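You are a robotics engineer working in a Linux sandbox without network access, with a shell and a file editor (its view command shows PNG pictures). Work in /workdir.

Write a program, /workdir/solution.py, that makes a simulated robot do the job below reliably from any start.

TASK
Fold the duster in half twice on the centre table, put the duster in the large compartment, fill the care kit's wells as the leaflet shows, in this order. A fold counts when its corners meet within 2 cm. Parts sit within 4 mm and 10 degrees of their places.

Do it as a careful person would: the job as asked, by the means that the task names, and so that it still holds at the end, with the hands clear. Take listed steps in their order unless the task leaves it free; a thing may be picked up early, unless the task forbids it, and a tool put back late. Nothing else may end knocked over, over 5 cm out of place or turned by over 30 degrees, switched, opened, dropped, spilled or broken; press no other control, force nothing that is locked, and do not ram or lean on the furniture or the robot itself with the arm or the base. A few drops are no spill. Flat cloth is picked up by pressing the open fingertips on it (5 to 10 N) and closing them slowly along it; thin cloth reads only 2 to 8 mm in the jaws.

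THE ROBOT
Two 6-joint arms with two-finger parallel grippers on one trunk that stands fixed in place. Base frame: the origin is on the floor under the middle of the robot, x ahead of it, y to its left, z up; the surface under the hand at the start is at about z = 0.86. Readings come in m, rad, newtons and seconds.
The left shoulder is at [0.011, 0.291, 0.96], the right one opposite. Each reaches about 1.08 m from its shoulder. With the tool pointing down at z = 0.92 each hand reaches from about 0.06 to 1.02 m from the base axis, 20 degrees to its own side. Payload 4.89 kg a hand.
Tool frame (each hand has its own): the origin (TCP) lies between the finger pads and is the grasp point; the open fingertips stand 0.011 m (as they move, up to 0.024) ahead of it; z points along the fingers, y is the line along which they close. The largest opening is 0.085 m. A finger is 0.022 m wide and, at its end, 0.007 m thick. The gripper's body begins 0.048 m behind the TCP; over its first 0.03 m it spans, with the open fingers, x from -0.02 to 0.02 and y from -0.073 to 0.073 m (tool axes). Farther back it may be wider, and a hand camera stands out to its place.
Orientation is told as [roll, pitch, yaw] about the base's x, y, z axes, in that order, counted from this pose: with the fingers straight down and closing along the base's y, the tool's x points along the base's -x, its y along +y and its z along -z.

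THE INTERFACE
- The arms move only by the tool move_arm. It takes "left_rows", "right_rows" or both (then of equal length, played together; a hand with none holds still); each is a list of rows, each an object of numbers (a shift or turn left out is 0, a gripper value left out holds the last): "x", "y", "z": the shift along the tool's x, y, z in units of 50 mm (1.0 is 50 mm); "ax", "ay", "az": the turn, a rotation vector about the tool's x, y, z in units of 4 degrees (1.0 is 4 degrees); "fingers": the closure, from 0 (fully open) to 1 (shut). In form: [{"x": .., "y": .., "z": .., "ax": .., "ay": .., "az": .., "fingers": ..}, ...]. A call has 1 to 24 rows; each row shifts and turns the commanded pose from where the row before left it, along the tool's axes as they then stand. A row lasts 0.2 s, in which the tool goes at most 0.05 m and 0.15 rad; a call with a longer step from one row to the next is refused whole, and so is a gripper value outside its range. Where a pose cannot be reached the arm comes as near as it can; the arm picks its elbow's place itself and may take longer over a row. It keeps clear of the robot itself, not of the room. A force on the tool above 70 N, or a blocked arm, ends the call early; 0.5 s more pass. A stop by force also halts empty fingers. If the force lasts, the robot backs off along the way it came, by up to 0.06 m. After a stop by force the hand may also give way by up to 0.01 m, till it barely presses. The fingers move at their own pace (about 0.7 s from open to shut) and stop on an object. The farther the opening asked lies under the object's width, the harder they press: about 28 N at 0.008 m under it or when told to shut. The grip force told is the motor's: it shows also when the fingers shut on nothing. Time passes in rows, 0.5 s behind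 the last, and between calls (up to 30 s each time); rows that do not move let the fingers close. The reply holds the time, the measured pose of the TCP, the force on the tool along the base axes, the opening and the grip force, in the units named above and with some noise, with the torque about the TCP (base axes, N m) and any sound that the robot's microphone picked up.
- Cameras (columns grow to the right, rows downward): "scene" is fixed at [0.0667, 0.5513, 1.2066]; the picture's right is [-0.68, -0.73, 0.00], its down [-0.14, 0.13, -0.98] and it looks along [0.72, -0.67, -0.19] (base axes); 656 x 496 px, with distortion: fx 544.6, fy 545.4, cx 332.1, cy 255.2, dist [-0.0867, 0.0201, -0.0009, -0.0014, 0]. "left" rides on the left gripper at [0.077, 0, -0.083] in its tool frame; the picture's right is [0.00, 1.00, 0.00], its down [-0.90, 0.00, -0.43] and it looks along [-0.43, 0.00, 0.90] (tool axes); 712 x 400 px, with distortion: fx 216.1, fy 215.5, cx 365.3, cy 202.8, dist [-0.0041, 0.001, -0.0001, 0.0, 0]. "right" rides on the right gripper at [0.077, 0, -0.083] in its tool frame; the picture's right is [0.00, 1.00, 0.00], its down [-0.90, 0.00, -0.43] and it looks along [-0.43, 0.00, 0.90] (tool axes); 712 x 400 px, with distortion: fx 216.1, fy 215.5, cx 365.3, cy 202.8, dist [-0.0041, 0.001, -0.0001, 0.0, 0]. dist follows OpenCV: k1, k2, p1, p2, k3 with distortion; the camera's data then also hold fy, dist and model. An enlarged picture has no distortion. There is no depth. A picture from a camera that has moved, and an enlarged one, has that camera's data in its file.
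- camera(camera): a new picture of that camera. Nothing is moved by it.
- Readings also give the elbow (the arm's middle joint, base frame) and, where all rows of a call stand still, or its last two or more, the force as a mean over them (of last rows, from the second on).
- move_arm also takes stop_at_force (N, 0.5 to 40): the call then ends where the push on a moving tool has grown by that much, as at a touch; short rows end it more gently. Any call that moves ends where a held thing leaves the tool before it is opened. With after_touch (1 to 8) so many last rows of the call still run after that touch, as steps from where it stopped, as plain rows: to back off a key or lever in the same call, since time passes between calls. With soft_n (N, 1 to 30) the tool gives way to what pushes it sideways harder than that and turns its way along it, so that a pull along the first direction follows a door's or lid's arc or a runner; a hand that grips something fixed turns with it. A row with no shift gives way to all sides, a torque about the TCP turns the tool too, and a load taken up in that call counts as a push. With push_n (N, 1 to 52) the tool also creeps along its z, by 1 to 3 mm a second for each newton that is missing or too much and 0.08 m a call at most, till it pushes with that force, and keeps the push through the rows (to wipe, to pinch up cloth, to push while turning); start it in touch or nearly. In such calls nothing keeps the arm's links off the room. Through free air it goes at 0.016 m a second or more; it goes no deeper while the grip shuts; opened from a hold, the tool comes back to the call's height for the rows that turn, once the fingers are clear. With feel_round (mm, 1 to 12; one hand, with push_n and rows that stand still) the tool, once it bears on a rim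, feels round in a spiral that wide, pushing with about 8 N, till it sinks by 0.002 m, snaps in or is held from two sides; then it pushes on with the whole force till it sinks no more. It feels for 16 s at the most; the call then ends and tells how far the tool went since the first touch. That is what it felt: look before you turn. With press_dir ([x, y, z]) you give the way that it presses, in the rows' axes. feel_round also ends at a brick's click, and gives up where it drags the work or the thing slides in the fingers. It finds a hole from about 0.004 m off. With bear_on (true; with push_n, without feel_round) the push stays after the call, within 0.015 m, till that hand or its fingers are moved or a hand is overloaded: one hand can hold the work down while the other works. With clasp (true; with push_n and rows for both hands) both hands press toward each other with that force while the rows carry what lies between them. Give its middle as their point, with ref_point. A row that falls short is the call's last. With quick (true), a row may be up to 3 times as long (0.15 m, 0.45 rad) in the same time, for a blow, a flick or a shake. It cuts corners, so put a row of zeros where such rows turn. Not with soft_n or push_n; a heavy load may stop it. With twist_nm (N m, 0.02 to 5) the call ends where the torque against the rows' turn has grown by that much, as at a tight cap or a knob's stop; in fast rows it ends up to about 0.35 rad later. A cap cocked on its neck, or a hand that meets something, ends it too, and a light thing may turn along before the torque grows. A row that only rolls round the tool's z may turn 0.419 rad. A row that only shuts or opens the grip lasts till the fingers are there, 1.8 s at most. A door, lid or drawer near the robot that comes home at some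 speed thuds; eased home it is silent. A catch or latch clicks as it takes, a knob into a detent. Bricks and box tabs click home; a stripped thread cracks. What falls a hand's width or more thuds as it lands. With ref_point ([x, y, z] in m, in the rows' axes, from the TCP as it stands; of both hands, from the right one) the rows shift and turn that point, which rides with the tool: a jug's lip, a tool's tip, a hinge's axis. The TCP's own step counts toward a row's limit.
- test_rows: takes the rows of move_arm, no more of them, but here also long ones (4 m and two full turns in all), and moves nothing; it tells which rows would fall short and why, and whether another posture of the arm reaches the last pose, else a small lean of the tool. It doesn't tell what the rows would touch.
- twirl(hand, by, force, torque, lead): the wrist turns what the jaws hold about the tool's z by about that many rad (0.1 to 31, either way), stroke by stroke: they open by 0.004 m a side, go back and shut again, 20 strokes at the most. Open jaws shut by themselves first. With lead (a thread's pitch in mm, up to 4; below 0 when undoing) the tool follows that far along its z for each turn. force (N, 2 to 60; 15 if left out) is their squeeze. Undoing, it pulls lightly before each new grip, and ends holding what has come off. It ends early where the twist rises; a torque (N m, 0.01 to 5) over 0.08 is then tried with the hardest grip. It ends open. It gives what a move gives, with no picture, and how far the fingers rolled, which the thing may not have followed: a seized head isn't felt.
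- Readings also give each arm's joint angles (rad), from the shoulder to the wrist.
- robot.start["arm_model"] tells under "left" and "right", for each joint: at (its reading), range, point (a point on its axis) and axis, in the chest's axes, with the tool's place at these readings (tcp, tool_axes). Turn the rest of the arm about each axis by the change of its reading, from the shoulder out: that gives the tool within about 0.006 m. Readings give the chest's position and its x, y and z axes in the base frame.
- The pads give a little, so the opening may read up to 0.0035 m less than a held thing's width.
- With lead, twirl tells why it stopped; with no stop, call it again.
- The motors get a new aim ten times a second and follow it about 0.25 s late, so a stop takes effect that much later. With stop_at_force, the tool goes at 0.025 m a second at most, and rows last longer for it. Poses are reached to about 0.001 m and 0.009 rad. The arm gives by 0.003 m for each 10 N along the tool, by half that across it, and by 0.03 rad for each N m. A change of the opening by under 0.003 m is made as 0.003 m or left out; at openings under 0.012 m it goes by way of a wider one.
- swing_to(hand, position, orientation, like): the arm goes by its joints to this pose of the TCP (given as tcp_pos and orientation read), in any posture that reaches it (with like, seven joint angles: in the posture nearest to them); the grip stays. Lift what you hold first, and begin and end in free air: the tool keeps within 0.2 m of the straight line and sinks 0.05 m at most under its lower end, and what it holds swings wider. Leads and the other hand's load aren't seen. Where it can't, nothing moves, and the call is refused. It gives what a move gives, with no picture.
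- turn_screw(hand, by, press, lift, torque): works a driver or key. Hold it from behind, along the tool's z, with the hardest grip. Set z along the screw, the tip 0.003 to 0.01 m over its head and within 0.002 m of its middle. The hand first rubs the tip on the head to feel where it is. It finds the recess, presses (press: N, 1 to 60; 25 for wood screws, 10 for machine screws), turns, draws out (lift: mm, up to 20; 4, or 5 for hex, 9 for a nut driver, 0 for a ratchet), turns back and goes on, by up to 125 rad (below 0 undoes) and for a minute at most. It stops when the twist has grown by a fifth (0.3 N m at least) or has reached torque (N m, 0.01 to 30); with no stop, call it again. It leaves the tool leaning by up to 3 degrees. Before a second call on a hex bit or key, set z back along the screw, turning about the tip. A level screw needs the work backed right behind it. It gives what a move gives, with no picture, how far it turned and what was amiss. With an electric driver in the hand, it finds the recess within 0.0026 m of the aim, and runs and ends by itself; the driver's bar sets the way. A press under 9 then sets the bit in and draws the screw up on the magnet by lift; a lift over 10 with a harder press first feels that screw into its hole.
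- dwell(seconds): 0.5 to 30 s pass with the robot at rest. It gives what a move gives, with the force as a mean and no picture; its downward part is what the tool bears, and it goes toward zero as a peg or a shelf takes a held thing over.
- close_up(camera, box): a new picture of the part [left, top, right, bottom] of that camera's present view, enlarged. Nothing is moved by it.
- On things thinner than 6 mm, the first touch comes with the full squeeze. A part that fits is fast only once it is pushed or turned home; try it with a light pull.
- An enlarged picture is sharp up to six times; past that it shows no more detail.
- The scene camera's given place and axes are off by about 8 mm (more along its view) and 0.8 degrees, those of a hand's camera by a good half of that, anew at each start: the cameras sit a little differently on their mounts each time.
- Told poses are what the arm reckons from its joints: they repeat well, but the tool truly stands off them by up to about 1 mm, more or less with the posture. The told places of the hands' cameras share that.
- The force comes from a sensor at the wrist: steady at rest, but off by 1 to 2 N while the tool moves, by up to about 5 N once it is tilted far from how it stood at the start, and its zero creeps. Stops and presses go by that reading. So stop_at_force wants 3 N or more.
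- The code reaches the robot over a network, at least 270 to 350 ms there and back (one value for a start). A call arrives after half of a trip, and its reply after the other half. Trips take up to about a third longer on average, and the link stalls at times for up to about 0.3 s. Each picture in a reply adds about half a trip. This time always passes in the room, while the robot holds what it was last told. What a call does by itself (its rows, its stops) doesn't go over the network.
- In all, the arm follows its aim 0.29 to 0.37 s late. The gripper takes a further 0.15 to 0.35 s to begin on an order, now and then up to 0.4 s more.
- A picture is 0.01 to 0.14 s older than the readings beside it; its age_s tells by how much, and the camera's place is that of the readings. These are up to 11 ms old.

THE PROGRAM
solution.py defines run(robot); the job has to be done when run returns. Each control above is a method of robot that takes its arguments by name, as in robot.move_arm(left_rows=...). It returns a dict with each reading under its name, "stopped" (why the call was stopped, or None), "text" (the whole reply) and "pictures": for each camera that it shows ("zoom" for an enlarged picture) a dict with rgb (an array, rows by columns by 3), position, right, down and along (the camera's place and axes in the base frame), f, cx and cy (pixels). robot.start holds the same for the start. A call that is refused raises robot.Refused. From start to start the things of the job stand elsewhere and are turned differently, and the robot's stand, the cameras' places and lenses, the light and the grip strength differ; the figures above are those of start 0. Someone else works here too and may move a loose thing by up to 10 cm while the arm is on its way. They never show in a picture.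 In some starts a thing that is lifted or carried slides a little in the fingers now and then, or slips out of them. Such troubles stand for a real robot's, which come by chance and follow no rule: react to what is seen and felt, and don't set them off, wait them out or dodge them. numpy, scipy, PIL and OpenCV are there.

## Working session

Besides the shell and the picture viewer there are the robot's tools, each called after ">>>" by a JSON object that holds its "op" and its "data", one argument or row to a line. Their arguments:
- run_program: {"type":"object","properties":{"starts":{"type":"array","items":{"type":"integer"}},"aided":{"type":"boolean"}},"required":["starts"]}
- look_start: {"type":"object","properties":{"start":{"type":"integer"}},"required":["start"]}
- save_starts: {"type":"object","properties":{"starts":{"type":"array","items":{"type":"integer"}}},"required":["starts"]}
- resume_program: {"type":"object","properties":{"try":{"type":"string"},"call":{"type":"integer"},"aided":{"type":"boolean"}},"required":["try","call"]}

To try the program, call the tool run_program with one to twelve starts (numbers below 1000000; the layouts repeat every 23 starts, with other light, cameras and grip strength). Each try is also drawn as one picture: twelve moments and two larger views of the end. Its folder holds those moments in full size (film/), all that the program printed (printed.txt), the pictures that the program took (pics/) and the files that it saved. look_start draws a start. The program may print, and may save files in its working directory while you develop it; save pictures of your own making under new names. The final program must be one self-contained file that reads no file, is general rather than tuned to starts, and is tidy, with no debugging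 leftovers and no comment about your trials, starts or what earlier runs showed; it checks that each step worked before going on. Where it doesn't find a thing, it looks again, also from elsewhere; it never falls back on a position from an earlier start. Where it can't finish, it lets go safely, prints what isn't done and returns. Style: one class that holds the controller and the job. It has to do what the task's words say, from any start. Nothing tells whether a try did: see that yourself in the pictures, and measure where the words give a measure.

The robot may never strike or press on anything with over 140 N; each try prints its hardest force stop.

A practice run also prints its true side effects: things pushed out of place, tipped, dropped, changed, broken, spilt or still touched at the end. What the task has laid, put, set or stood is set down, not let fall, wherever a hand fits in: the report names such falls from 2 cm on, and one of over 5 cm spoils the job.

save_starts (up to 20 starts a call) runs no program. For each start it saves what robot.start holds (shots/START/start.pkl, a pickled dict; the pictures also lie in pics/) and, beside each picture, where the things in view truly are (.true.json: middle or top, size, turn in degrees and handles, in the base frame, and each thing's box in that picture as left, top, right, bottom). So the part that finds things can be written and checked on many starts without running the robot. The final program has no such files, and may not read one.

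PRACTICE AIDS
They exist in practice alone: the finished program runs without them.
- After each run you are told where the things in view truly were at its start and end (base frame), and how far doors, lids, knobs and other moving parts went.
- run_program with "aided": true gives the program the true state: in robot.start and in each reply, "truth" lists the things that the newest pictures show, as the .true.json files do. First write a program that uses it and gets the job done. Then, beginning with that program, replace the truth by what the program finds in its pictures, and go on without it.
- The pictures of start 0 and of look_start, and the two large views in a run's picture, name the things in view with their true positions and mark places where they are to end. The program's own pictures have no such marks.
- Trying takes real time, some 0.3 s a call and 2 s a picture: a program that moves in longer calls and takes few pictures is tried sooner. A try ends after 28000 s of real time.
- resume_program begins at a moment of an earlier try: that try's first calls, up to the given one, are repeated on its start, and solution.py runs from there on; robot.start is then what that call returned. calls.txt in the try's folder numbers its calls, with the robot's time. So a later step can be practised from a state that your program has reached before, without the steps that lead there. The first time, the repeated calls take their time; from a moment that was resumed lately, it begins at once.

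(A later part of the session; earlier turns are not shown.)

```bash
cd /workdir && sed -n 228,280p src/50_duster.py; cat src/10_util.py src/15_cloth.py
```

```text
            before = rolls
        return total

    def best_course(self, points, courses, grip):
        """Shares two places to grip out to the hands, and picks the cameras' facing and one of the courses; None if none will do.

        A course has a cost, and a way that gives its stations (the fingertips and their lean) for the span between them.
        """
        best, span = None, np.linalg.norm(points[1] - points[0])
        grips = [(points, 0.0), (points[::-1], 0.0)] if grip == "pinch" else [(points, CLAMP_LEAN)]
        for (shared, lean), (extra, way) in itertools.product(grips, courses):
            stations = way(span)
            extra += 0.1 * (1 - unit(shared[1] - shared[0]) @ unit(np.diff(stations[-1][0], axis=0)[0]))
            for facing in ((1, -1), (-1, -1), (1, 1), (-1, 1))[::1 if span > 0.17 else -1]:
                limit = best["cost"] if best else np.inf
                cost = extra + self.course_cost([(shared, lean), stations[0], *stations[-2:]], facing, grip, limit - extra)
                if cost < limit:
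                    best = {"cost": cost, "poses": self.both(shared, lean, facing, grip)[0], "way": way, "facing": facing}
        return best

    def over_the_edge(self, length):
        """The way that lays down what hangs so far from the fingertips: down beyond the table's edge and in over it.

        The edge sweeps the hem backward, so that it cannot tuck under.
        """
        def way(span):
            aside = np.clip((self.zone[3] - self.zone[2] - span) / 2, 0.045, MARGIN + INSET)
            return [(np.array([self.on_table(ahead, y, up) for y in (aside, aside + span)]), 0.0)
                    for ahead, up in ((-0.045, length + 0.05), (-0.045, 0.025 + 0.25 * length), (0.05, 0.04),
                                      (length + 0.01, 0.028), (length + 0.03, 0.013))]
        return way

    def stowing_courses(self):
        """Ways to bring the hanging duster over the compartment and lay it down there, best with the hands backing."""
        near, far, right, left = COMPARTMENT_AREA
        for angle, side, aside in itertools.product(np.radians([90, 0, 180]), (-1, 1), (0.0, 0.012)):
            line = heading(angle)
            away = side * np.cross(line, UP)
            middle = vec((near + far) / 2 - aside * abs(line[0]), (right + left) / 2 + aside * abs(line[1]), CASE_FLOOR)

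            def way(span, middle=middle, away=away, line=line, side=side):
                path = [(middle + vec(-0.04, 0.22, STOW_PATH[0][1]), 0.0)] + [(middle + s * away + h * UP, lean) for s, h, lean in STOW_PATH]
                return [(placed(self.case, point + np.outer([-0.5, 0.5], span * line)), -side * lean) for point, lean in path]
            yield 10 * aside + 0.3 * (side > 0), way

    # ---- handling the duster ----

    def tips(self):
        return np.array([point + tip_ahead(0) * axes[:, 2] for point, axes in map(self.pose, HANDS)])

    def span(self):
        return np.linalg.norm(np.diff(self.tips(), axis=0))


class Trouble(Exception):
    """A step did not work out."""


def vec(*numbers):
    return np.array(numbers, float)


def unit(v):
    return v / np.maximum(np.linalg.norm(v, axis=-1, keepdims=True), 1e-12)


def heading(angle):
    return vec(np.cos(angle), np.sin(angle), 0.0)


def at_height(point, z):
    return vec(point[0], point[1], z)


def turn(rotation_vector):
    return Rotation.from_rotvec(rotation_vector).as_matrix()


def tool_axes(pointing, closing):
    """The tool's axes, as columns, for a pointing and a closing direction."""
    z = unit(pointing)
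    y = unit(closing - np.sum(closing * z, -1, keepdims=True) * z)
    return np.stack([np.cross(y, z), y, z], -1)


def tip_ahead(opening):
    """How far the fingertips stand ahead of the TCP."""
    return np.interp(opening, [0.0, 0.021, 0.042, 0.064, 0.085], [0.024, 0.0235, 0.0215, 0.0175, 0.011])


def project(view, points):
    """Pixels at which a view shows points of the base frame."""
    local = (points - view["position"]) @ view["axes"]
    depth = np.maximum(local[..., 2], 1e-3)
    x, y = local[..., 0] / depth, local[..., 1] / depth
    k1, k2, p1, p2, k3 = view["dist"]
    r2 = np.minimum(x * x + y * y, 5.0)
    gain = 1 + r2 * (k1 + r2 * (k2 + r2 * k3))
    u = x * gain + 2 * p1 * x * y + p2 * (r2 + 2 * x * x)
    v = y * gain + 2 * p2 * x * y + p1 * (r2 + 2 * y * y)
    return np.stack([u, v], -1) * view["focal"] + view["centre"]


def sample(image, pixels):
    """Bilinear values of an image at a two-dimensional array of pixels."""
    pixels = np.clip(pixels, -10, 4000).astype(np.float32)
    return cv2.remap(image, pixels, None, cv2.INTER_LINEAR, borderMode=cv2.BORDER_CONSTANT)


def box_distance(points, box):
    """Signed distance of points from a box (centre, axes, half sizes)."""
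    centre, axes, half = box
    beyond = np.abs((points - centre) @ axes) - half
    return np.linalg.norm(np.maximum(beyond, 0), axis=-1) + np.minimum(beyond.max(-1), 0)


def placed(frame, points):
    """Base-frame places of points given in a level frame (x, y, turn)."""
    return at_height(frame, 0) + points @ turn(frame[2] * UP).T


def in_frame(frame, points):
    return (points - at_height(frame, 0)) @ turn(frame[2] * UP)


def box_on(frame, area, bottom, top):
    near, far, right, left = area
    return (placed(frame, vec(near + far, right + left, bottom + top) / 2), turn(frame[2] * UP),
            vec(far - near, left - right, top - bottom) / 2)


def freedom(axis, rise=1e-5, lean=1e-4):
    """The shifts and turns, as rows of their likely size, by which a resting part may be off its supposed pose."""
    if axis[2] > 0.99:
        return np.diag([0.02, 0.02, rise]), lean * np.eye(3)[:2]
    tipping = unit(np.cross(axis, UP))
    return np.diag([0.02, 0.02, rise]), np.array([lean * tipping, 0.15 * np.cross(axis, tipping)])


def inside(points, area, margin=0.0):
    near, far, right, left = area
    return ((points[..., 0] > near - margin) & (points[..., 0] < far + margin)
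            & (points[..., 1] > right - margin) & (points[..., 1] < left + margin))


def widened(area, by, aside=None):
    aside = by if aside is None else aside
    return area[0] - by, area[1] + by, area[2] - aside, area[3] + aside


def grid(area, step, z):
    near, far, right, left = area
    x, y = np.meshgrid(np.arange(near, far, step), np.arange(right, left, step), indexing="ij")
    return np.stack([x, y, np.full_like(x, z)], -1)


def pixels_per_metre(view, point):
    return view["focal"][0] / np.maximum((point - view["position"]) @ view["axes"][:, 2], 0.03)


def likeness(view, colour):
    """How well each pixel fits a colour, from 0 to 1."""
    if colour not in view["likeness"]:
        fit = 1.0
        for channel, (low, high), softness in zip(cv2.split(view["hsv"]), COLOURS[colour][:3], (8, 0.12, 0.25)):
            fit = fit * np.clip(0.5 + np.minimum(channel - low, high - channel) / softness, 0, 1)
        view["likeness"][colour] = fit.astype(np.float32)
    return view["likeness"][colour]


def outline(view, foot, axis, cylinder, count=8, head=None):
    """For arrays of cylinders: points on the outline, their pixels, outward normals and shares of its length.

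    What a head (a second cylinder, further up the axis) covers or joins has no share.
    """
    radius, low, high = cylinder[:3]
    eye = view["position"] - foot
    along = np.sum(eye * axis, -1, keepdims=True)
    near = unit(eye - along * axis + 1e-9)
    grazing = np.arccos(np.minimum(radius / np.maximum(np.sum(eye * near, -1, keepdims=True), 1e-9), 1))
    arc, line = np.linspace(-1, 1, 2 * count, endpoint=False), np.linspace(0, 1, count, endpoint=False)
    angle = np.concatenate([np.where(along > high, np.pi + arc * (np.pi - grazing), -arc * grazing), 0 * line - grazing,
                            np.where(along < low, np.pi - arc * (np.pi - grazing), arc * grazing), 0 * line + grazing], -1)
    height = np.concatenate([0 * arc + high, high + line * (low - high), 0 * arc + low, low + line * (high - low)])
    points = (foot[:, None] + height[:, None] * axis[:, None] + radius * np.cos(angle)[..., None] * near[:, None]
              + radius * np.sin(angle)[..., None] * np.cross(axis, near)[:, None])
    pixels = project(view, points)
    tangent = np.roll(pixels[:, ::2], -1, 1) - pixels[:, ::2]
    points, pixels = points[:, 1::2], pixels[:, 1::2]
    normal = tangent[..., ::-1] * vec(1, -1)
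    normal *= np.sign(np.sum(normal * (pixels - pixels.mean(1, keepdims=True)), (1, 2)))[:, None, None]
    length = np.linalg.norm(normal, axis=-1) * ((grazing > 0) | (angle[:, 1::2] != 0))
    share = length / np.maximum(length.sum(1, keepdims=True), 1e-9)
    if head is not None:
        height = height[1::2]
        share = share * ((height < high) | (along > high + np.sum(eye * near, -1, keepdims=True)))
        for level in np.linspace(head[1], head[2], 3):
            sight = points + ((level - height) / np.maximum(along - height, 1e-3))[..., None] * (view["position"] - points)
            share = share * (np.linalg.norm(sight - (foot + level * axis)[:, None], axis=-1) > head[0] + 0.0005)
    return points, pixels, unit(normal), share


def nearest_edges(image, pixels, normals, reach, tint=None, depth=0.0):
    """The strongest edge along each normal, near ones preferred: its pixel and its steepness.

    Without a tint the image has to brighten there; with one, edges with that tint a depth inside, and not outside, are preferred.
    """
    steps = np.arange(-np.ceil(reach) - 1, np.ceil(reach) + 1.1, 0.5)
    line = pixels[:, None] + steps[:, None] * normals[:, None]
    slope = 2 * np.gradient(sample(image, line), axis=1)
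    appeal = 1 / (1 + (steps / reach) ** 2)
    if tint is not None:
        slope = np.linalg.norm(slope, axis=-1)
        within, without = (sample(tint, line + side * depth * normals[:, None]) for side in (-1, 1))
        appeal = appeal * (0.3 + within) * (1.3 - without)
    peak = (slope[:, 1:-1] >= slope[:, :-2]) & (slope[:, 1:-1] > slope[:, 2:])
    best = 1 + np.argmax(peak * (np.sqrt(np.maximum(slope, 0)) * appeal)[:, 1:-1], 1)
    before, at, after = (slope[np.arange(len(best)), best + k] for k in (-1, 0, 1))
    offset = steps[best] + np.clip(0.25 * (before - after) / np.minimum(before - 2 * at + after, -1e-9), -0.5, 0.5)
    return pixels + offset[:, None] * normals, at * peak.any(1) * (np.abs(offset) <= reach)


def cloth_mask(colours, clipped, shown):
    """The largest patch that is redder than the wood, cut out along its sharpest border; None if there is none.

    The larger the share of the picture whose red is clipped, the more the lack of blue counts instead.
    """
    yellow = 0.12 + 0.4 * min(8 * clipped, 1)
    redness = colours @ np.float32([1, yellow - 1.35, 0.35 - yellow])
    smooth = cv2.blur(redness, (9, 9))[shown]
    wood, peak = np.percentile(smooth, (50, 99))
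    wood = np.median(smooth[smooth <= (wood + peak) / 2])
    contrast = np.median(smooth[smooth >= 0.6 * wood + 0.4 * peak]) - wood
    level = (redness - wood) / max(contrast, 1e-3)
    labels, count = ndimage.label(ndimage.binary_opening((level > 0.55) & shown, iterations=5))
    if count == 0 or contrast < 0.1:
        return None
    core = labels == 1 + np.argmax(np.bincount(labels.ravel())[1:])
    table = ndimage.binary_erosion(level < 0.25, iterations=2) | ~shown | (ndimage.distance_transform_edt(~core) > 45)
    image = np.dstack([np.clip(60 + 130 * level, 0, 255).astype(np.uint8)] * 3)
    flooded = cv2.watershed(image, np.where(core, 2, table).astype(np.int32))
    return ndimage.binary_opening(ndimage.binary_fill_holes(flooded == 2), iterations=2)


def border_of(mask):
    """Points round a mask (row, column, 0), anticlockwise and one cell apart."""
    contour = max(cv2.findContours(mask.astype(np.uint8), cv2.RETR_EXTERNAL, cv2.CHAIN_APPROX_NONE)[0], key=len)
    points = ndimage.gaussian_filter1d(contour[:, 0, ::-1].astype(float), 1.5, axis=0, mode="wrap")
    points = np.vstack([points, points[0]])
    along = np.concatenate([[0], np.cumsum(np.linalg.norm(np.diff(points, axis=0), axis=1))])
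    steps = np.arange(0, along[-1], 1.0)
    points = np.stack([np.interp(steps, along, points[:, 0]), np.interp(steps, along, points[:, 1]), 0 * steps], 1)
    return points + np.cross(unit(np.roll(points, -2, 0) - np.roll(points, 2, 0)), UP)


def stretch_of(border, first, last):
    """The border's points from one index to another, either way round."""
    way = 1 if last > first else -1
    return border[np.arange(first, last + way, way) % len(border)]


def line_through(points):
    """The middle and the direction of a row of points, and how far they stray from that line."""
    middle = points.mean(0)
    _, spread, axes = np.linalg.svd(points - middle, full_matrices=False)
    return middle, axes[0] * np.sign(axes[0] @ (points[-1] - points[0])), spread[1] / np.sqrt(len(points))


def corners_of(border):
    """The border's sharp outward turns: where their sides meet, the ways along them and how square they are (0 to 1)."""
    before, after = unit(border - np.roll(border, 12, 0)), unit(np.roll(border, -12, 0) - border)
    turning = np.arctan2(np.cross(before, after)[:, 2], np.sum(before * after, 1))
    corners = []
    for index in np.flatnonzero((turning > 0.6) & (turning == ndimage.maximum_filter1d(turning, 25, mode="wrap"))):
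        (a, back, wavy), (b, on, wavier) = (line_through(stretch_of(border, index + 6 * way, index + 36 * way)) for way in (-1, 1))
        angle = np.arccos(np.clip(back @ on, -1, 1))
        point = a + back * np.cross(b - a, on)[2] / np.cross(back, on)[2] if 0.5 < angle < 2.3 else border[index]
        gap = np.linalg.norm(point - border[index])
        square = np.exp(-((angle - np.pi / 2) / 0.35) ** 2 - (wavy ** 2 + wavier ** 2) / 0.0012 ** 2 - (gap / 0.009) ** 2)
        corners.append({"index": index, "point": point if gap < 0.008 else border[index], "sides": {-1: back, 1: on},
                        "inward": np.cross(UP, unit(before[index] + after[index])), "square": square})
    return corners


def straight_run(border, index, way):
    """Over how many points the border runs straight on from an index."""
    points = stretch_of(border, index + 4 * way, index + 310 * way) - border[(index + 4 * way) % len(border)]
    for count in range(20, len(points), 2):
        if np.abs(np.cross(points[:count], unit(points[count]))[:, 2]).max() > 0.003 + 0.00003 * count:
            break
    return 4 + np.argmax(points[:count] @ unit(points[count // 2]) - np.abs(np.cross(points[:count], unit(points[3 * count // 4]))[:, 2]))


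def rectangle_round(border):
    """The corners of the smallest rectangle round a border, anticlockwise."""
    corners = cv2.boxPoints(cv2.minAreaRect(np.float32(1000 * border[:, :2]))) / 1000
    corners = np.column_stack([corners, np.full(4, border[0, 2])])
    return corners[np.argsort(np.arctan2(*(corners - corners.mean(0)).T[1::-1]))]


def measured_side(border, ends):
    """Moves the rough ends of a side to where its line meets those of the sides next to it; also tells its worst flaw."""
    ends = np.array(ends)
    for _ in range(4):
        along = unit(ends[1] - ends[0])
        inward, flaws = np.cross(along, UP), []
        for end, way in zip(ends, (along, -along)):
            s, t = (border - end) @ way, (border - end) @ inward
            hem, side = t[(s > 0.018) & (s < 0.05) & (np.abs(t) < 0.04)], s[(t > 0.018) & (t < 0.055) & (np.abs(s) < 0.04)]
            if min(len(hem), len(side)) < 8:
                return ends, np.inf
            end += np.median(hem) * inward + np.median(side) * way
            flaws += [np.linalg.norm(border - end, axis=1).min(), 2 * hem.std(), 2 * side.std()]
    return ends, max(flaws)
```

```bash
cd /workdir && cat src/20_motion.py src/dbg.py e15.py e12.py e9.py t8.py
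```

```text
class CareKitJob:
    """The controller and the job."""

    def __init__(self, robot):
        self.robot = robot
        self.state = dict(robot.start)
        self.aim = {hand: self.pose(hand) for hand in HANDS}
        self.mount = {hand: np.zeros(6) for hand in HANDS}
        self.fixtures = {"table": [(vec(1.0, 0.0, TABLE - 0.5), np.eye(3), vec(0.6, 2.0, 0.5))]}
        self.white = {hand: None for hand in HANDS}
        self.case = None
        self.bench = None
        self.board = None
        self.zone = None
        self.lining = 0.0
        self.seated = set()
        self.grip = None
        self.parts = {}
        self.load = {hand: None for hand in HANDS}
        self.failed = []
        self.dice = np.random.default_rng(0)

    # ---- readings and plain motion ----

    def call(self, control, **arguments):
        reply = getattr(self.robot, control)(**arguments)
        self.state.update(reply)
        return reply

    def pose(self, hand):
        axes = Rotation.from_euler("xyz", self.state[hand + "_orientation"]).as_matrix() @ TOOL_DOWN
        return vec(*self.state[hand + "_tcp_pos"]), axes

    def width(self, hand):
        return self.state[hand + "_grip_width"]

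    def play(self, paths, opening=None, **options):
        """Runs paths of equal length (hand: positions, axes); returns why they stopped, if they did."""
        rows = {}
        for hand, (points, axes) in paths.items():
            before = np.concatenate([[self.aim[hand][1]], axes[:-1]])
            steps = np.diff(points, axis=0, prepend=[self.aim[hand][0]])
            shifts = np.einsum("nij,ni->nj", before, steps) / 0.05
            turns = Rotation.from_matrix(before.transpose(0, 2, 1) @ axes).as_rotvec(degrees=True) / 4
            rows[hand] = [dict(zip(("x", "y", "z", "ax", "ay", "az"), map(float, row)))
                          for row in np.hstack([shifts, turns])]
            if opening is not None:
                for row, value in zip(rows[hand], np.broadcast_to(opening, len(points))):
                    row["fingers"] = float(np.clip(1 - value / FULL_OPENING, 0, 1))
        stop = None
        for first in range(0, len(points), 24):
            reply = self.call("move_arm", **{hand + "_rows": rows[hand][first:first + 24] for hand in rows}, **options)
            stop = reply["stopped"] or ("out of reach" if "out of reach" in reply["text"] else None)
            if stop:
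                break
        for hand, (points, axes) in paths.items():
            measured = self.pose(hand)
            strayed = np.linalg.norm(measured[0] - points[-1]) > 0.0025 or np.abs(measured[1] - axes[-1]).max() > 0.03
            self.aim[hand] = measured if stop or strayed else (points[-1], axes[-1])
        return stop

    def trace(self, ways, step=0.045, swing=0.13):
        """Row poses from the present aims through waypoints (each hand: pose), clear of the wrist's end stops."""
        now = {hand: self.aim[hand] for hand in ways[0]}
        pieces = {hand: [] for hand in now}
        for way in ways:
            ends, count = {}, 1
            for hand, (point, axes) in way.items():
                both = np.array([now[hand][0], point]), np.array([now[hand][1], axes])
                roll = self.skeleton(hand, *both)["roll"]
                ends[hand] = both[0], both[1][:, :, 2], roll
                angle = max(Rotation.from_matrix(both[1][0].T @ axes).magnitude(), abs(roll[1] - roll[0]))
                count = max(count, int(np.ceil(max(np.linalg.norm(point - both[0][0]) / step, angle / swing) - 1e-6)))
            while True:
                share = np.linspace(0, 1, count + 1)[:, None]
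                piece = {hand: self.rolled(hand, *(e[0] + share * (e[1] - e[0]) for e in ends[hand])) for hand in way}
                fastest = max(Rotation.from_matrix(axes[:-1].transpose(0, 2, 1) @ axes[1:]).magnitude().max()
                              for _, axes in piece.values())
                if fastest < 0.147 or count > 200:
                    break
                count += 1
            for hand, (points, axes) in piece.items():
                arm = self.skeleton(hand, points, axes)
                points = points - np.maximum(arm["stretch"] - STRETCH - 0.004, 0)[:, None] * unit(arm["root"] - SHOULDER[hand])
                pieces[hand].append((points[1:], axes[1:]))
            now = way
        return {hand: tuple(np.concatenate(column) for column in zip(*pieces[hand])) for hand in pieces}

    def move(self, ways, step=0.045, opening=None, **options):
        return self.play(self.trace(ways, step), opening, **options)

    def shift(self, hands, by, **options):
        return self.move([{hand: (self.aim[hand][0] + by, self.aim[hand][1]) for hand in hands}], **options)

    def stay(self, hands, rows, opening=None, **options):
        return self.play({hand: tuple(np.repeat([a], rows, 0) for a in self.aim[hand]) for hand in hands},
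                         opening, **options)

    # ---- arm model and clearances ----

    @staticmethod
    def skeleton(hand, points, axes):
        """The arm's joints, its stretch and the wrist's roll for arrays of tool poses."""
        pointing = axes[..., 2]
        wrist = points - WRIST_TO_TCP * pointing
        out = wrist - SHOULDER[hand]
        aside = np.arcsin(WRIST_ASIDE / np.maximum(np.hypot(out[:, 0], out[:, 1]), 0.2))
        azimuth = np.arctan2(out[:, 1], out[:, 0]) - SIDE[hand] * aside
        ahead = np.stack([np.cos(azimuth), np.sin(azimuth), 0 * azimuth], -1)
        across = np.cross(UP, ahead)
        link = unit(np.cross(pointing, across))
        knuckle = wrist - WRIST_LINK * link
        root = knuckle - SIDE[hand] * WRIST_ASIDE * across
        span = root - SHOULDER[hand]
        stretch = np.linalg.norm(span, axis=-1)
        along = (stretch ** 2 + UPPER_ARM ** 2 - FOREARM ** 2) / (2 * stretch)
        rise = np.sqrt(np.maximum(UPPER_ARM ** 2 - along ** 2, 0))
        elbow = SHOULDER[hand] + along[:, None] * unit(span) + rise[:, None] * np.cross(unit(span), across)
        side = np.cross(pointing, link)
        roll = np.arctan2(-np.sum(axes[..., 0] * side, -1), -np.sum(axes[..., 0] * link, -1))
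        return {"wrist": wrist, "link": link, "side": side, "knuckle": knuckle, "root": root, "elbow": elbow,
                "aside": knuckle - root, "stretch": stretch, "roll": roll, "skew": np.abs(np.sum(pointing * across, -1))}

    def rolled(self, hand, points, pointing, roll):
        """Tool poses from positions, pointing directions and the wrist's roll."""
        pointing = unit(pointing)
        arm = self.skeleton(hand, points, np.stack([pointing] * 3, -1))
        x = -np.cos(roll) * arm["link"] - np.sin(roll) * arm["side"]
        return points, np.stack([x, np.cross(pointing, x), pointing], -1)

    def reachable(self, hand, points, axes, stretch=STRETCH):
        arm = self.skeleton(hand, points, axes)
        return ((arm["stretch"] < stretch) & (arm["stretch"] > 0.175) & (np.abs(arm["roll"]) < 2.95)
                & (arm["skew"] < 0.9) & (arm["link"][:, 2] > -0.9))

    @staticmethod
    def finger_balls(opening):
        """Balls (x, y, z, radius in the tool frame) that outline the two fingers' ends."""
        half, tip = opening / 2, tip_ahead(opening)
        outline = [(0.0, 0.0), (0.007, 0.0), (0.0125, 0.007), (0.0125, 0.022), (0.0125, 0.036), (0.0, 0.012), (0.0, 0.025)]
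        return np.array([(x, s * (half + y), tip - back, 0.0)
                         for s in (-1, 1) for y, back in outline for x in (-0.011, 0.0, 0.011)])

    @staticmethod
    def hand_balls(opening):
        """Balls that outline the linkage, the gripper's body and the camera."""
        half, tip = opening / 2, tip_ahead(opening)
        bend = 0.05 + 0.08 * opening
        links = [(x, s * y, z, 0.011) for s in (-1, 1) for x in (-0.008, 0.008) for y, z in (
            (half + 0.004, tip - 0.046), (half + 0.022, tip - 0.051), ((half + 0.022 + bend) / 2, tip - 0.07),
            (bend + 0.002, tip - 0.09))]
        body = [(0, -0.012, -0.066, 0.02), (0, 0.012, -0.066, 0.02), (0, -0.024, -0.087, 0.02), (0, 0.024, -0.087, 0.02),
                (-0.04, 0, -0.096, 0.021), (0.081, -0.008, -0.099, 0.022), (0.081, 0.008, -0.099, 0.022),
                (0.055, 0, -0.113, 0.012)]
        return np.array(links + body + [(0, 0, z, 0.043) for z in np.arange(-0.118, -0.28, -0.035)])

    def balls(self, hand, points, axes, opening, fingers=True, loaded=True):
        """Centres (pose, ball, 3) and radii of the balls that cover hand, load and arm."""
        local = [self.hand_balls(opening)]
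        if fingers:
            local.append(self.finger_balls(opening))
            if loaded and self.load[hand] is not None:
                local.append(self.load[hand])
        local = np.vstack(local)
        arm = self.skeleton(hand, points, axes)
        bones = [(arm["wrist"], arm["knuckle"], (-0.2, 0.35, 0.7, 1.0), 0.046),
                 (arm["knuckle"], arm["root"], (0.33, 0.66, 1.0, 1.2), 0.046),
                 (arm["root"], arm["elbow"], np.arange(0.12, 0.9, 0.12), 0.046),
                 (arm["elbow"], arm["elbow"] + arm["aside"], (0.0, 0.5, 1.1), 0.07),
                 (arm["elbow"] + arm["aside"], SHOULDER[hand] + arm["aside"], (0.2, 0.4, 0.6), 0.065)]
        joints = np.stack([a + share * (b - a) for a, b, shares, _ in bones for share in shares], 1)
        centres = np.concatenate([points[:, None] + local[:, :3] @ axes.transpose(0, 2, 1), joints], 1)
        return centres, np.concatenate([local[:, 3], [radius for *_, shares, radius in bones for _ in shares]])

    def distance(self, points, skip=()):
        """Signed distance of points from the known fixtures and parts."""
        nearest = np.full(points.shape[:-1], np.inf)
        for name, (solid, *hollows) in self.fixtures.items():
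            if name not in skip:
                gaps = [box_distance(points, solid)] + [-box_distance(points, hollow) for hollow in hollows]
                nearest = np.minimum(nearest, np.max(gaps, 0))
        for name, part in self.parts.items():
            if name not in skip:
                nearest = np.minimum(nearest, self.part_distance(name, part, points))
        return nearest

    def part_distance(self, name, part, points):
        along = (points - part["foot"]) @ part["axis"]
        radial = np.sqrt(np.maximum(np.sum((points - part["foot"]) ** 2, -1) - along ** 2, 0))
        nearest = np.inf
        for radius, low, high, _ in PARTS[name]["shape"]:
            a, b = radial - radius, np.maximum(low - along, along - high)
            nearest = np.minimum(nearest, np.hypot(np.maximum(a, 0), np.maximum(b, 0)) + np.minimum(np.maximum(a, b), 0))
        return nearest

    def clearance(self, hand, points, axes, opening, skip=(), loaded=True):
        centres, radii = self.balls(hand, points, axes, opening, loaded=loaded)
        return (self.distance(centres, skip) - radii).min(-1)

    @staticmethod
    def gap_between(first, second):
        """The gap between two sets of balls (centres, radii), pose by pose."""
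        (a, ra), (b, rb) = first, second
        squares = np.sum(a * a, -1)[:, :, None] + np.sum(b * b, -1)[:, None] - 2 * a @ b.transpose(0, 2, 1)
        return (np.sqrt(np.maximum(squares, 0)) - ra[:, None] - rb).min((1, 2))

    def arms_apart(self, right, left, opening=0.04):
        """The gap between the two arms for pairs of poses."""
        return self.gap_between(*(self.balls(hand, *poses, opening, fingers=False) for hand, poses in zip(HANDS, (right, left))))

    def apart_from_other(self, hand, points, axes):
        poses = {other: tuple(a[None] for a in self.aim[other]) for other in HANDS}
        poses[hand] = points, axes
        return self.arms_apart(poses["right"], poses["left"], FULL_OPENING)

    # ---- planned motion ----

    @staticmethod
    def leanings(axes, most=1.0):
        """The given tool axes leant in all directions, least lean first, and the angles of lean."""
        vectors = np.array([np.zeros(3)] + [angle * heading(direction) for angle in np.arange(0.1, most + 0.01, 0.1)
                                            for direction in np.arange(12) * np.pi / 6])
        return turn(vectors) @ axes, np.linalg.norm(vectors, axis=1)

    def within_reach(self, hand, point, axes):
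        """The pose at a point with the least lean from the given axes that the arm reaches."""
        leant, _ = self.leanings(axes)
        good = self.reachable(hand, np.broadcast_to(point, (len(leant), 3)), leant, STRETCH - 0.004)
        return point, leant[np.argmax(good)]

    def travel(self, goals, opening=None, skip=(), margin=0.012, step=0.045):
        """Takes one or both hands to poses on the lowest way that is clear of everything."""
        size = {hand: max(self.width(hand), opening or 0.0) for hand in goals}
        best = None
        for height, back in [(0, 0)] + list(itertools.product((*np.arange(0.93, 1.05, 0.015), 1.08, 1.13, 1.19), (0.0, 0.1))):
            def over(hand, pose):
                home = unit(at_height(SHOULDER[hand] - pose[0], 0))
                return self.within_reach(hand, at_height(pose[0] + back * home, max(pose[0][2], height)), pose[1])
            ways = [{hand: over(hand, poses[hand]) for hand in goals} for poses in (self.aim, goals)] if height else []
            fine = self.trace(ways + [goals], 0.012, 0.06)
            score = np.inf
            for hand, path in fine.items():
                gaps = self.clearance(hand, *path, size[hand], skip)
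                travelled = np.cumsum(np.linalg.norm(np.diff(path[0], axis=0, prepend=path[0][:1]), axis=1))
                wanted = np.minimum(gaps[0] + 0.1 * travelled, gaps[-1] + 0.1 * (travelled[-1] - travelled)) - 0.002
                score = min(score, (gaps - np.minimum(wanted, margin)).min())
                if not self.reachable(hand, *path, STRETCH + 0.006).all():
                    score = min(score, -0.05)
            apart = (self.arms_apart(fine["right"], fine["left"]) if len(goals) == 2
                     else self.apart_from_other(hand, *fine[hand]))
            score = min(score, apart.min() - min(0.01, apart[0], apart[-1]))
            if best is None or score > best[0]:
                best = score, ways
            if score >= 0:
                break
        if best[0] < 0.004 - margin:
            raise Trouble("no clear way for the arm")
        stop = self.move(best[1] + [goals], step, opening)
        if stop:
            raise Trouble("the arm was stopped: " + stop)

    def rest_pose(self, hand):
        return vec(0.45, -SIDE[hand] * 0.36, 1.17), TOOL_DOWN

    def rest(self, *hands):
        away = {hand: self.rest_pose(hand) for hand in hands
                if np.linalg.norm(self.aim[hand][0] - self.rest_pose(hand)[0]) > 0.02}
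        if away:
            self.travel(away)


import pickle, time, sys
_log = open('log.txt', 'w');_job=[];_dump=open('views.pkl','wb');LIMIT=[900]
def log(*a):
    _log.write('%4.0f '%(_job[0].state['time_s'] if _job else 0)+' '.join(str(np.round(x, 3 if np.abs(x).max()<1.5 else 1).tolist()) if isinstance(x, (np.ndarray, np.floating, float)) else str(x).replace('\n',' ')[:150] for x in a) + '\n'); _log.flush()
def thing(s, name):
    for t in s.state.get('truth', []):
        if t['name'] == name: s.__dict__.setdefault('_seen', {})[name] = t
    return s.__dict__.get('_seen', {}).get(name)
TN=dict(zip(PARTS,['fret oil bottle','polish bottle','guitar slide','dusting brush','lube stick','bridge pin tube','wax pot','pick tin']))
def _err(s,name,part):
    t=[t for t in s.state.get('truth', []) if t['name']==TN[name]]
    if not t:return 'err ?'
    return 'err %s tilt %s/%.0f'%(np.round((part['foot']+part['axis']*s.length(name)/2-t[0]['centre'])*1000,1).tolist(),t[0]['tilt'],np.degrees(np.arccos(np.clip(part['axis'][2],-1,1))))
CareKitJob.err=_err
_init=CareKitJob.__init__
def _i(s,r):_init(s,r);_job.append(s)
CareKitJob.__init__=_i
_call=CareKitJob.call
def _c(s,control,**k):
    if s.state['time_s']-s.robot.start['time_s']>LIMIT[0]:raise RuntimeError('time limit')
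    r=_call(s,control,**k)
    if 'out of reach' in r['text'] or (r['stopped'] and 'stop_at_force' not in k):
        log('STOP',r['stopped'],[l[:140] for l in r['text'].split('\n') if 'reach' in l][:1],[(round(float(a['stretch'][0]),3),round(float(a['roll'][0]),2)) for a in (s.skeleton(h,*(x[None] for x in s.pose(h))) for h in HANDS)])
    return r
CareKitJob.call=_c
_view=CareKitJob.view_of;_n=[0]
def _v(s,hand,picture):
    v=_view(s,hand,picture);f=sys._getframe(2);by=[]
    while f and len(by)<3:by.append(f.f_code.co_name);f=f.f_back
    d={k:v[k] for k in('hand','told','focal','centre','dist','tool','opening')};d['png']=cv2.imencode('.png',np.ascontiguousarray(v['rgb']),[cv2.IMWRITE_PNG_COMPRESSION,1])[1]
    pickle.dump(dict(view=d,by=by,t=s.state['time_s'],truth=s.state.get('truth'),job={k:x for k,x in s.__dict__.items() if k not in('robot','state','_seen') and not callable(x)},state={k:x for k,x in s.state.items() if k not in('pictures','truth','text')}),_dump);_dump.flush()
    return v
CareKitJob.view_of=_v

def _note(s,tag):
    d=thing(s,'duster');o=0
    f=lambda P:' '.join('(%d,%d,%d)'%tuple(np.round(s.off_corner(vec(*p))*1000)) for p in P)
    log(tag,d['lies_open'],f(d['own_corners']),'| tips',f(s.tips()),'w',vec(s.width('right'),s.width('left'))*1000+1e-3)
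CareKitJob.note=_note
def _cerr(s,pts):
    C=np.array(thing(s,'duster')['own_corners'])[:,:2];D=np.linalg.norm(pts[:,None,:2]-C,axis=-1)
    return ' '.join('c%d:%d'%(d.argmin(),d.min()*1000) for d in D)+' span %d'%(np.linalg.norm(pts[1]-pts[0])*1000)
CareKitJob.cloth_err=_cerr

def _crerr(s,pts):
    C=np.array(thing(s,'duster')['own_corners'])[:,:2];n=np.cross(UP,unit(pts[1]-pts[0]))[:2]
    return 'side '+str(np.round((C-pts[0,:2])@n*1000).astype(int).tolist())+' span %d'%(np.linalg.norm(pts[1]-pts[0])*1000)
CareKitJob.crease_err=_crerr
def _serr(s,ends):
    C=np.array(thing(s,'duster')['own_corners']);o=[]
    for e in ends:o.append(np.round((C[np.linalg.norm((C-e)[:,:2],axis=1)<.03]-at_height(e,TABLE))*1000).astype(int).tolist())
    return 'true-seen '+str(o).replace(' ','')
CareKitJob.side_err=_serr
def guarded(f):
    def run(robot):
        import traceback
        try:f(robot)
        except Exception:_log.write(traceback.format_exc()[-700:]);_log.flush()
    return run
@guarded
def run(robot):
    s=CareKitJob(robot);LIMIT[0]=400;restore(s);robot.start['pictures']=pickle.loads(base64.b64decode(LENS))
    s.measure_edge();log('edge',s.zone[0],in_frame(s.bench,vec(thing(s,'centre table')['top'][0]-.465,s.bench[1]+.4,0))[0])
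    log('DONE',s.fold_and_stow())
def tpose(t,c,n):
    m=vec(*t['centre']);h=CareKitJob.length(n)
    if t['tilt']<5:a=UP
    else:
        a=heading(np.radians(t['yaw']+90))
        rel=m-c;out=vec(0,1,0) if rel[1]>.17 else vec(0,-1,0) if (rel[1]<-.3 and abs(a[1])>.7) else vec(-1,0,0)
        if t['tilt']<60:a=np.cos(np.radians(t['tilt']))*UP+np.sin(np.radians(t['tilt']))*out
        else:a=a*np.sign(a@out)
    return {'foot':m-a*h/2,'axis':a,'mark':1}
def setup(s):
    for t in s.robot.start['truth']:thing(s,t['name']);s._seen=s.__dict__.get('_seen',{});s._seen.setdefault(t['name'],t)
    _c=s.call
    def call(control,**k):
        r=_c(control,**k)
        for t in r.get('truth') or []:s._seen[t['name']]=t
        return r
    s.call=call
    s.rest('left');s.find_case();s.rest('right');s.find_work_area()
    s.fixtures['unseen']=[UNSEEN];s.adjust_left_camera();del s.fixtures['unseen']
    s.parts={n:tpose(s._seen[m],placed(s.case,vec(0,.059,0)),n) for n,m in TN.items() if m in s._seen}
    s.rest('left');s.clear_work_area()
@guarded
def run(robot):
    s=CareKitJob(robot);LIMIT[0]=1000;setup(s)
    rng=np.random.default_rng(int(abs(s.robot.start['left_tcp_pos'][0]*1e4)+abs(s.robot.start['right_tcp_pos'][1]*1e4)))
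    while True:
        P.update(deep=float(rng.choice([0,.03])),open=float(rng.choice([.045,.056])),crease=float(rng.choice([.018,.028])),open4=float(rng.choice([.05,.062])))
        d=s.fold_duster()
        if s.state['time_s']>600:break
        try:
            s.stow(d,[(0.,s.over_the_edge(.135))]);d=s.see_duster();s.note("SEEN 4 %.2f %.3f %.3f"%(d['area']/DUSTER**2,*s.rectangle(d)[3:]))
            if s.state['time_s']>600:break
            s.spread(s.tip_holds(d))
        except Trouble as e:log('TROUBLE',e);s.let_down()
    s.stow(d);s.note('STOWED');s.rest('left');s.look('right',placed(s.case,vec(0,.06,CASE_FLOOR)),.3,vec(.13,.13,0));s.note('END')
@guarded
def run(robot):
    s=CareKitJob(robot);t0=time.time();LIMIT[0]=520
    s.rest('left');s.find_case();s.rest('right');s.find_work_area();log('zone',np.array(s.zone),s.fixtures['dispenser'][0][0]-s.fixtures['dispenser'][0][2]-at_height(s.case,0))
    s.fixtures['unseen']=[UNSEEN];s.adjust_left_camera();s.rest('left')
    s.survey();s.clear_work_area()
    s.stow(*s.fold_duster());s.rest('left');s.look('right',placed(s.case,vec(0,.06,PLATE)),.3,vec(.13,.13,0));s.note('END')
# cloth planner test on true layouts with the kinematic stand-in
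from t6 import *
import solution
def square(j,x,y,a,b):
    C=[j.on_table(x+p,y+q,.003) for p,q in((0,0),(a,0),(a,b),(0,b))]
    border=np.vstack([np.linspace(C[i],C[(i+1)%4],int(np.linalg.norm(C[i]-C[(i+1)%4])*1000),endpoint=False) for i in range(4)])
    cs=corners_of(border)
    for c in cs:c['mark']=c['square']
    return {'border':border,'corners':cs,'area':a*b,'inner':np.mean(C,0)[None],'whole':True}
solution.log=lambda *a:print(' ',*[np.round(x,2) if isinstance(x,(float,np.ndarray)) else x for x in a[:4] if x is not P],end='') if a[0] in('CLAMP','STOW','leans','FETCH') else 0
CareKitJob.cloth_err=CareKitJob.side_err=lambda *a:''
def note(s,t):
    if t in('down',):print('',t,np.round([np.degrees(np.arccos(-s.pose(h)[1][2,2])) for h in HANDS]),end='')
CareKitJob.note=note;CareKitJob.holding=lambda s:[h for h in HANDS if s.width(h)<.01];CareKitJob.look_for_case=lambda s:0
CareKitJob.trailing_side=lambda s,a:(np.array([s.on_table(a,y,.003) for y in s.off_corner(s.tips())[:,1]+vec(-INSET,INSET)]),0.)
_p=CareKitJob.play;gap=[1,1,1]
def p(s,paths,*a,**k):
    if len(paths)==2:gap[0]=min(gap[0],s.arms_apart(paths['right'],paths['left'],.0).min())
    for h,x in paths.items():
        c,r=s.balls(h,*x,0.,fingers=False);gap[1]=min(gap[1],(s.distance(c)-r).min());gap[2]=min(gap[2],s.skeleton(h,*x)['stretch'].min())
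    return _p(s,paths,*a,**k)
CareKitJob.play=p
def G():print(' gap %.3f %.3f st %.2f %.1fs'%(*gap,time.time()-t0));gap[:]=1,1,1;j.rest(*HANDS)
for s in map(int,sys.argv[1:]):
    j=world(s);print(s,j.case);t0=time.time();j.zone=(-.229,.204,.222,.69);j.fixtures['dispenser']=[box_on(j.bench,(-.03,.5,.685,1.2),TABLE,TABLE+.21)];j.fixtures['table']=[box_on(j.bench,(-.229,1,-2,2),0,TABLE)]
    j.parts={n:p for n,p in j.parts.items() if p['foot'][1]-j.case[1]<.157};D=DUSTER
    try:
        if os.environ.get('ALL'):
            j.spread(square(j,.03,.045,D,D));G();j.fetch(square(j,.15,-.24,.15,.15));G()
        for f,(a,b),(c,d) in((0,(D,D),(D,D)),(1,(D/2,D),(D,D/2)),(2,(D/2,D/2),(D/2,D/2))):
            q=square(j,.025,.045,a,b);j.slide(q,j.side_to_hold(q,f),f);j.rest(*HANDS)
            q=square(j,-.02,.045,c,d);e=j.side_to_hold(q,f);assert j.juts_out(e);(j.fold if f<2 else j.stow)(e);G()
    except Trouble as e:print('  TROUBLE',e)
```

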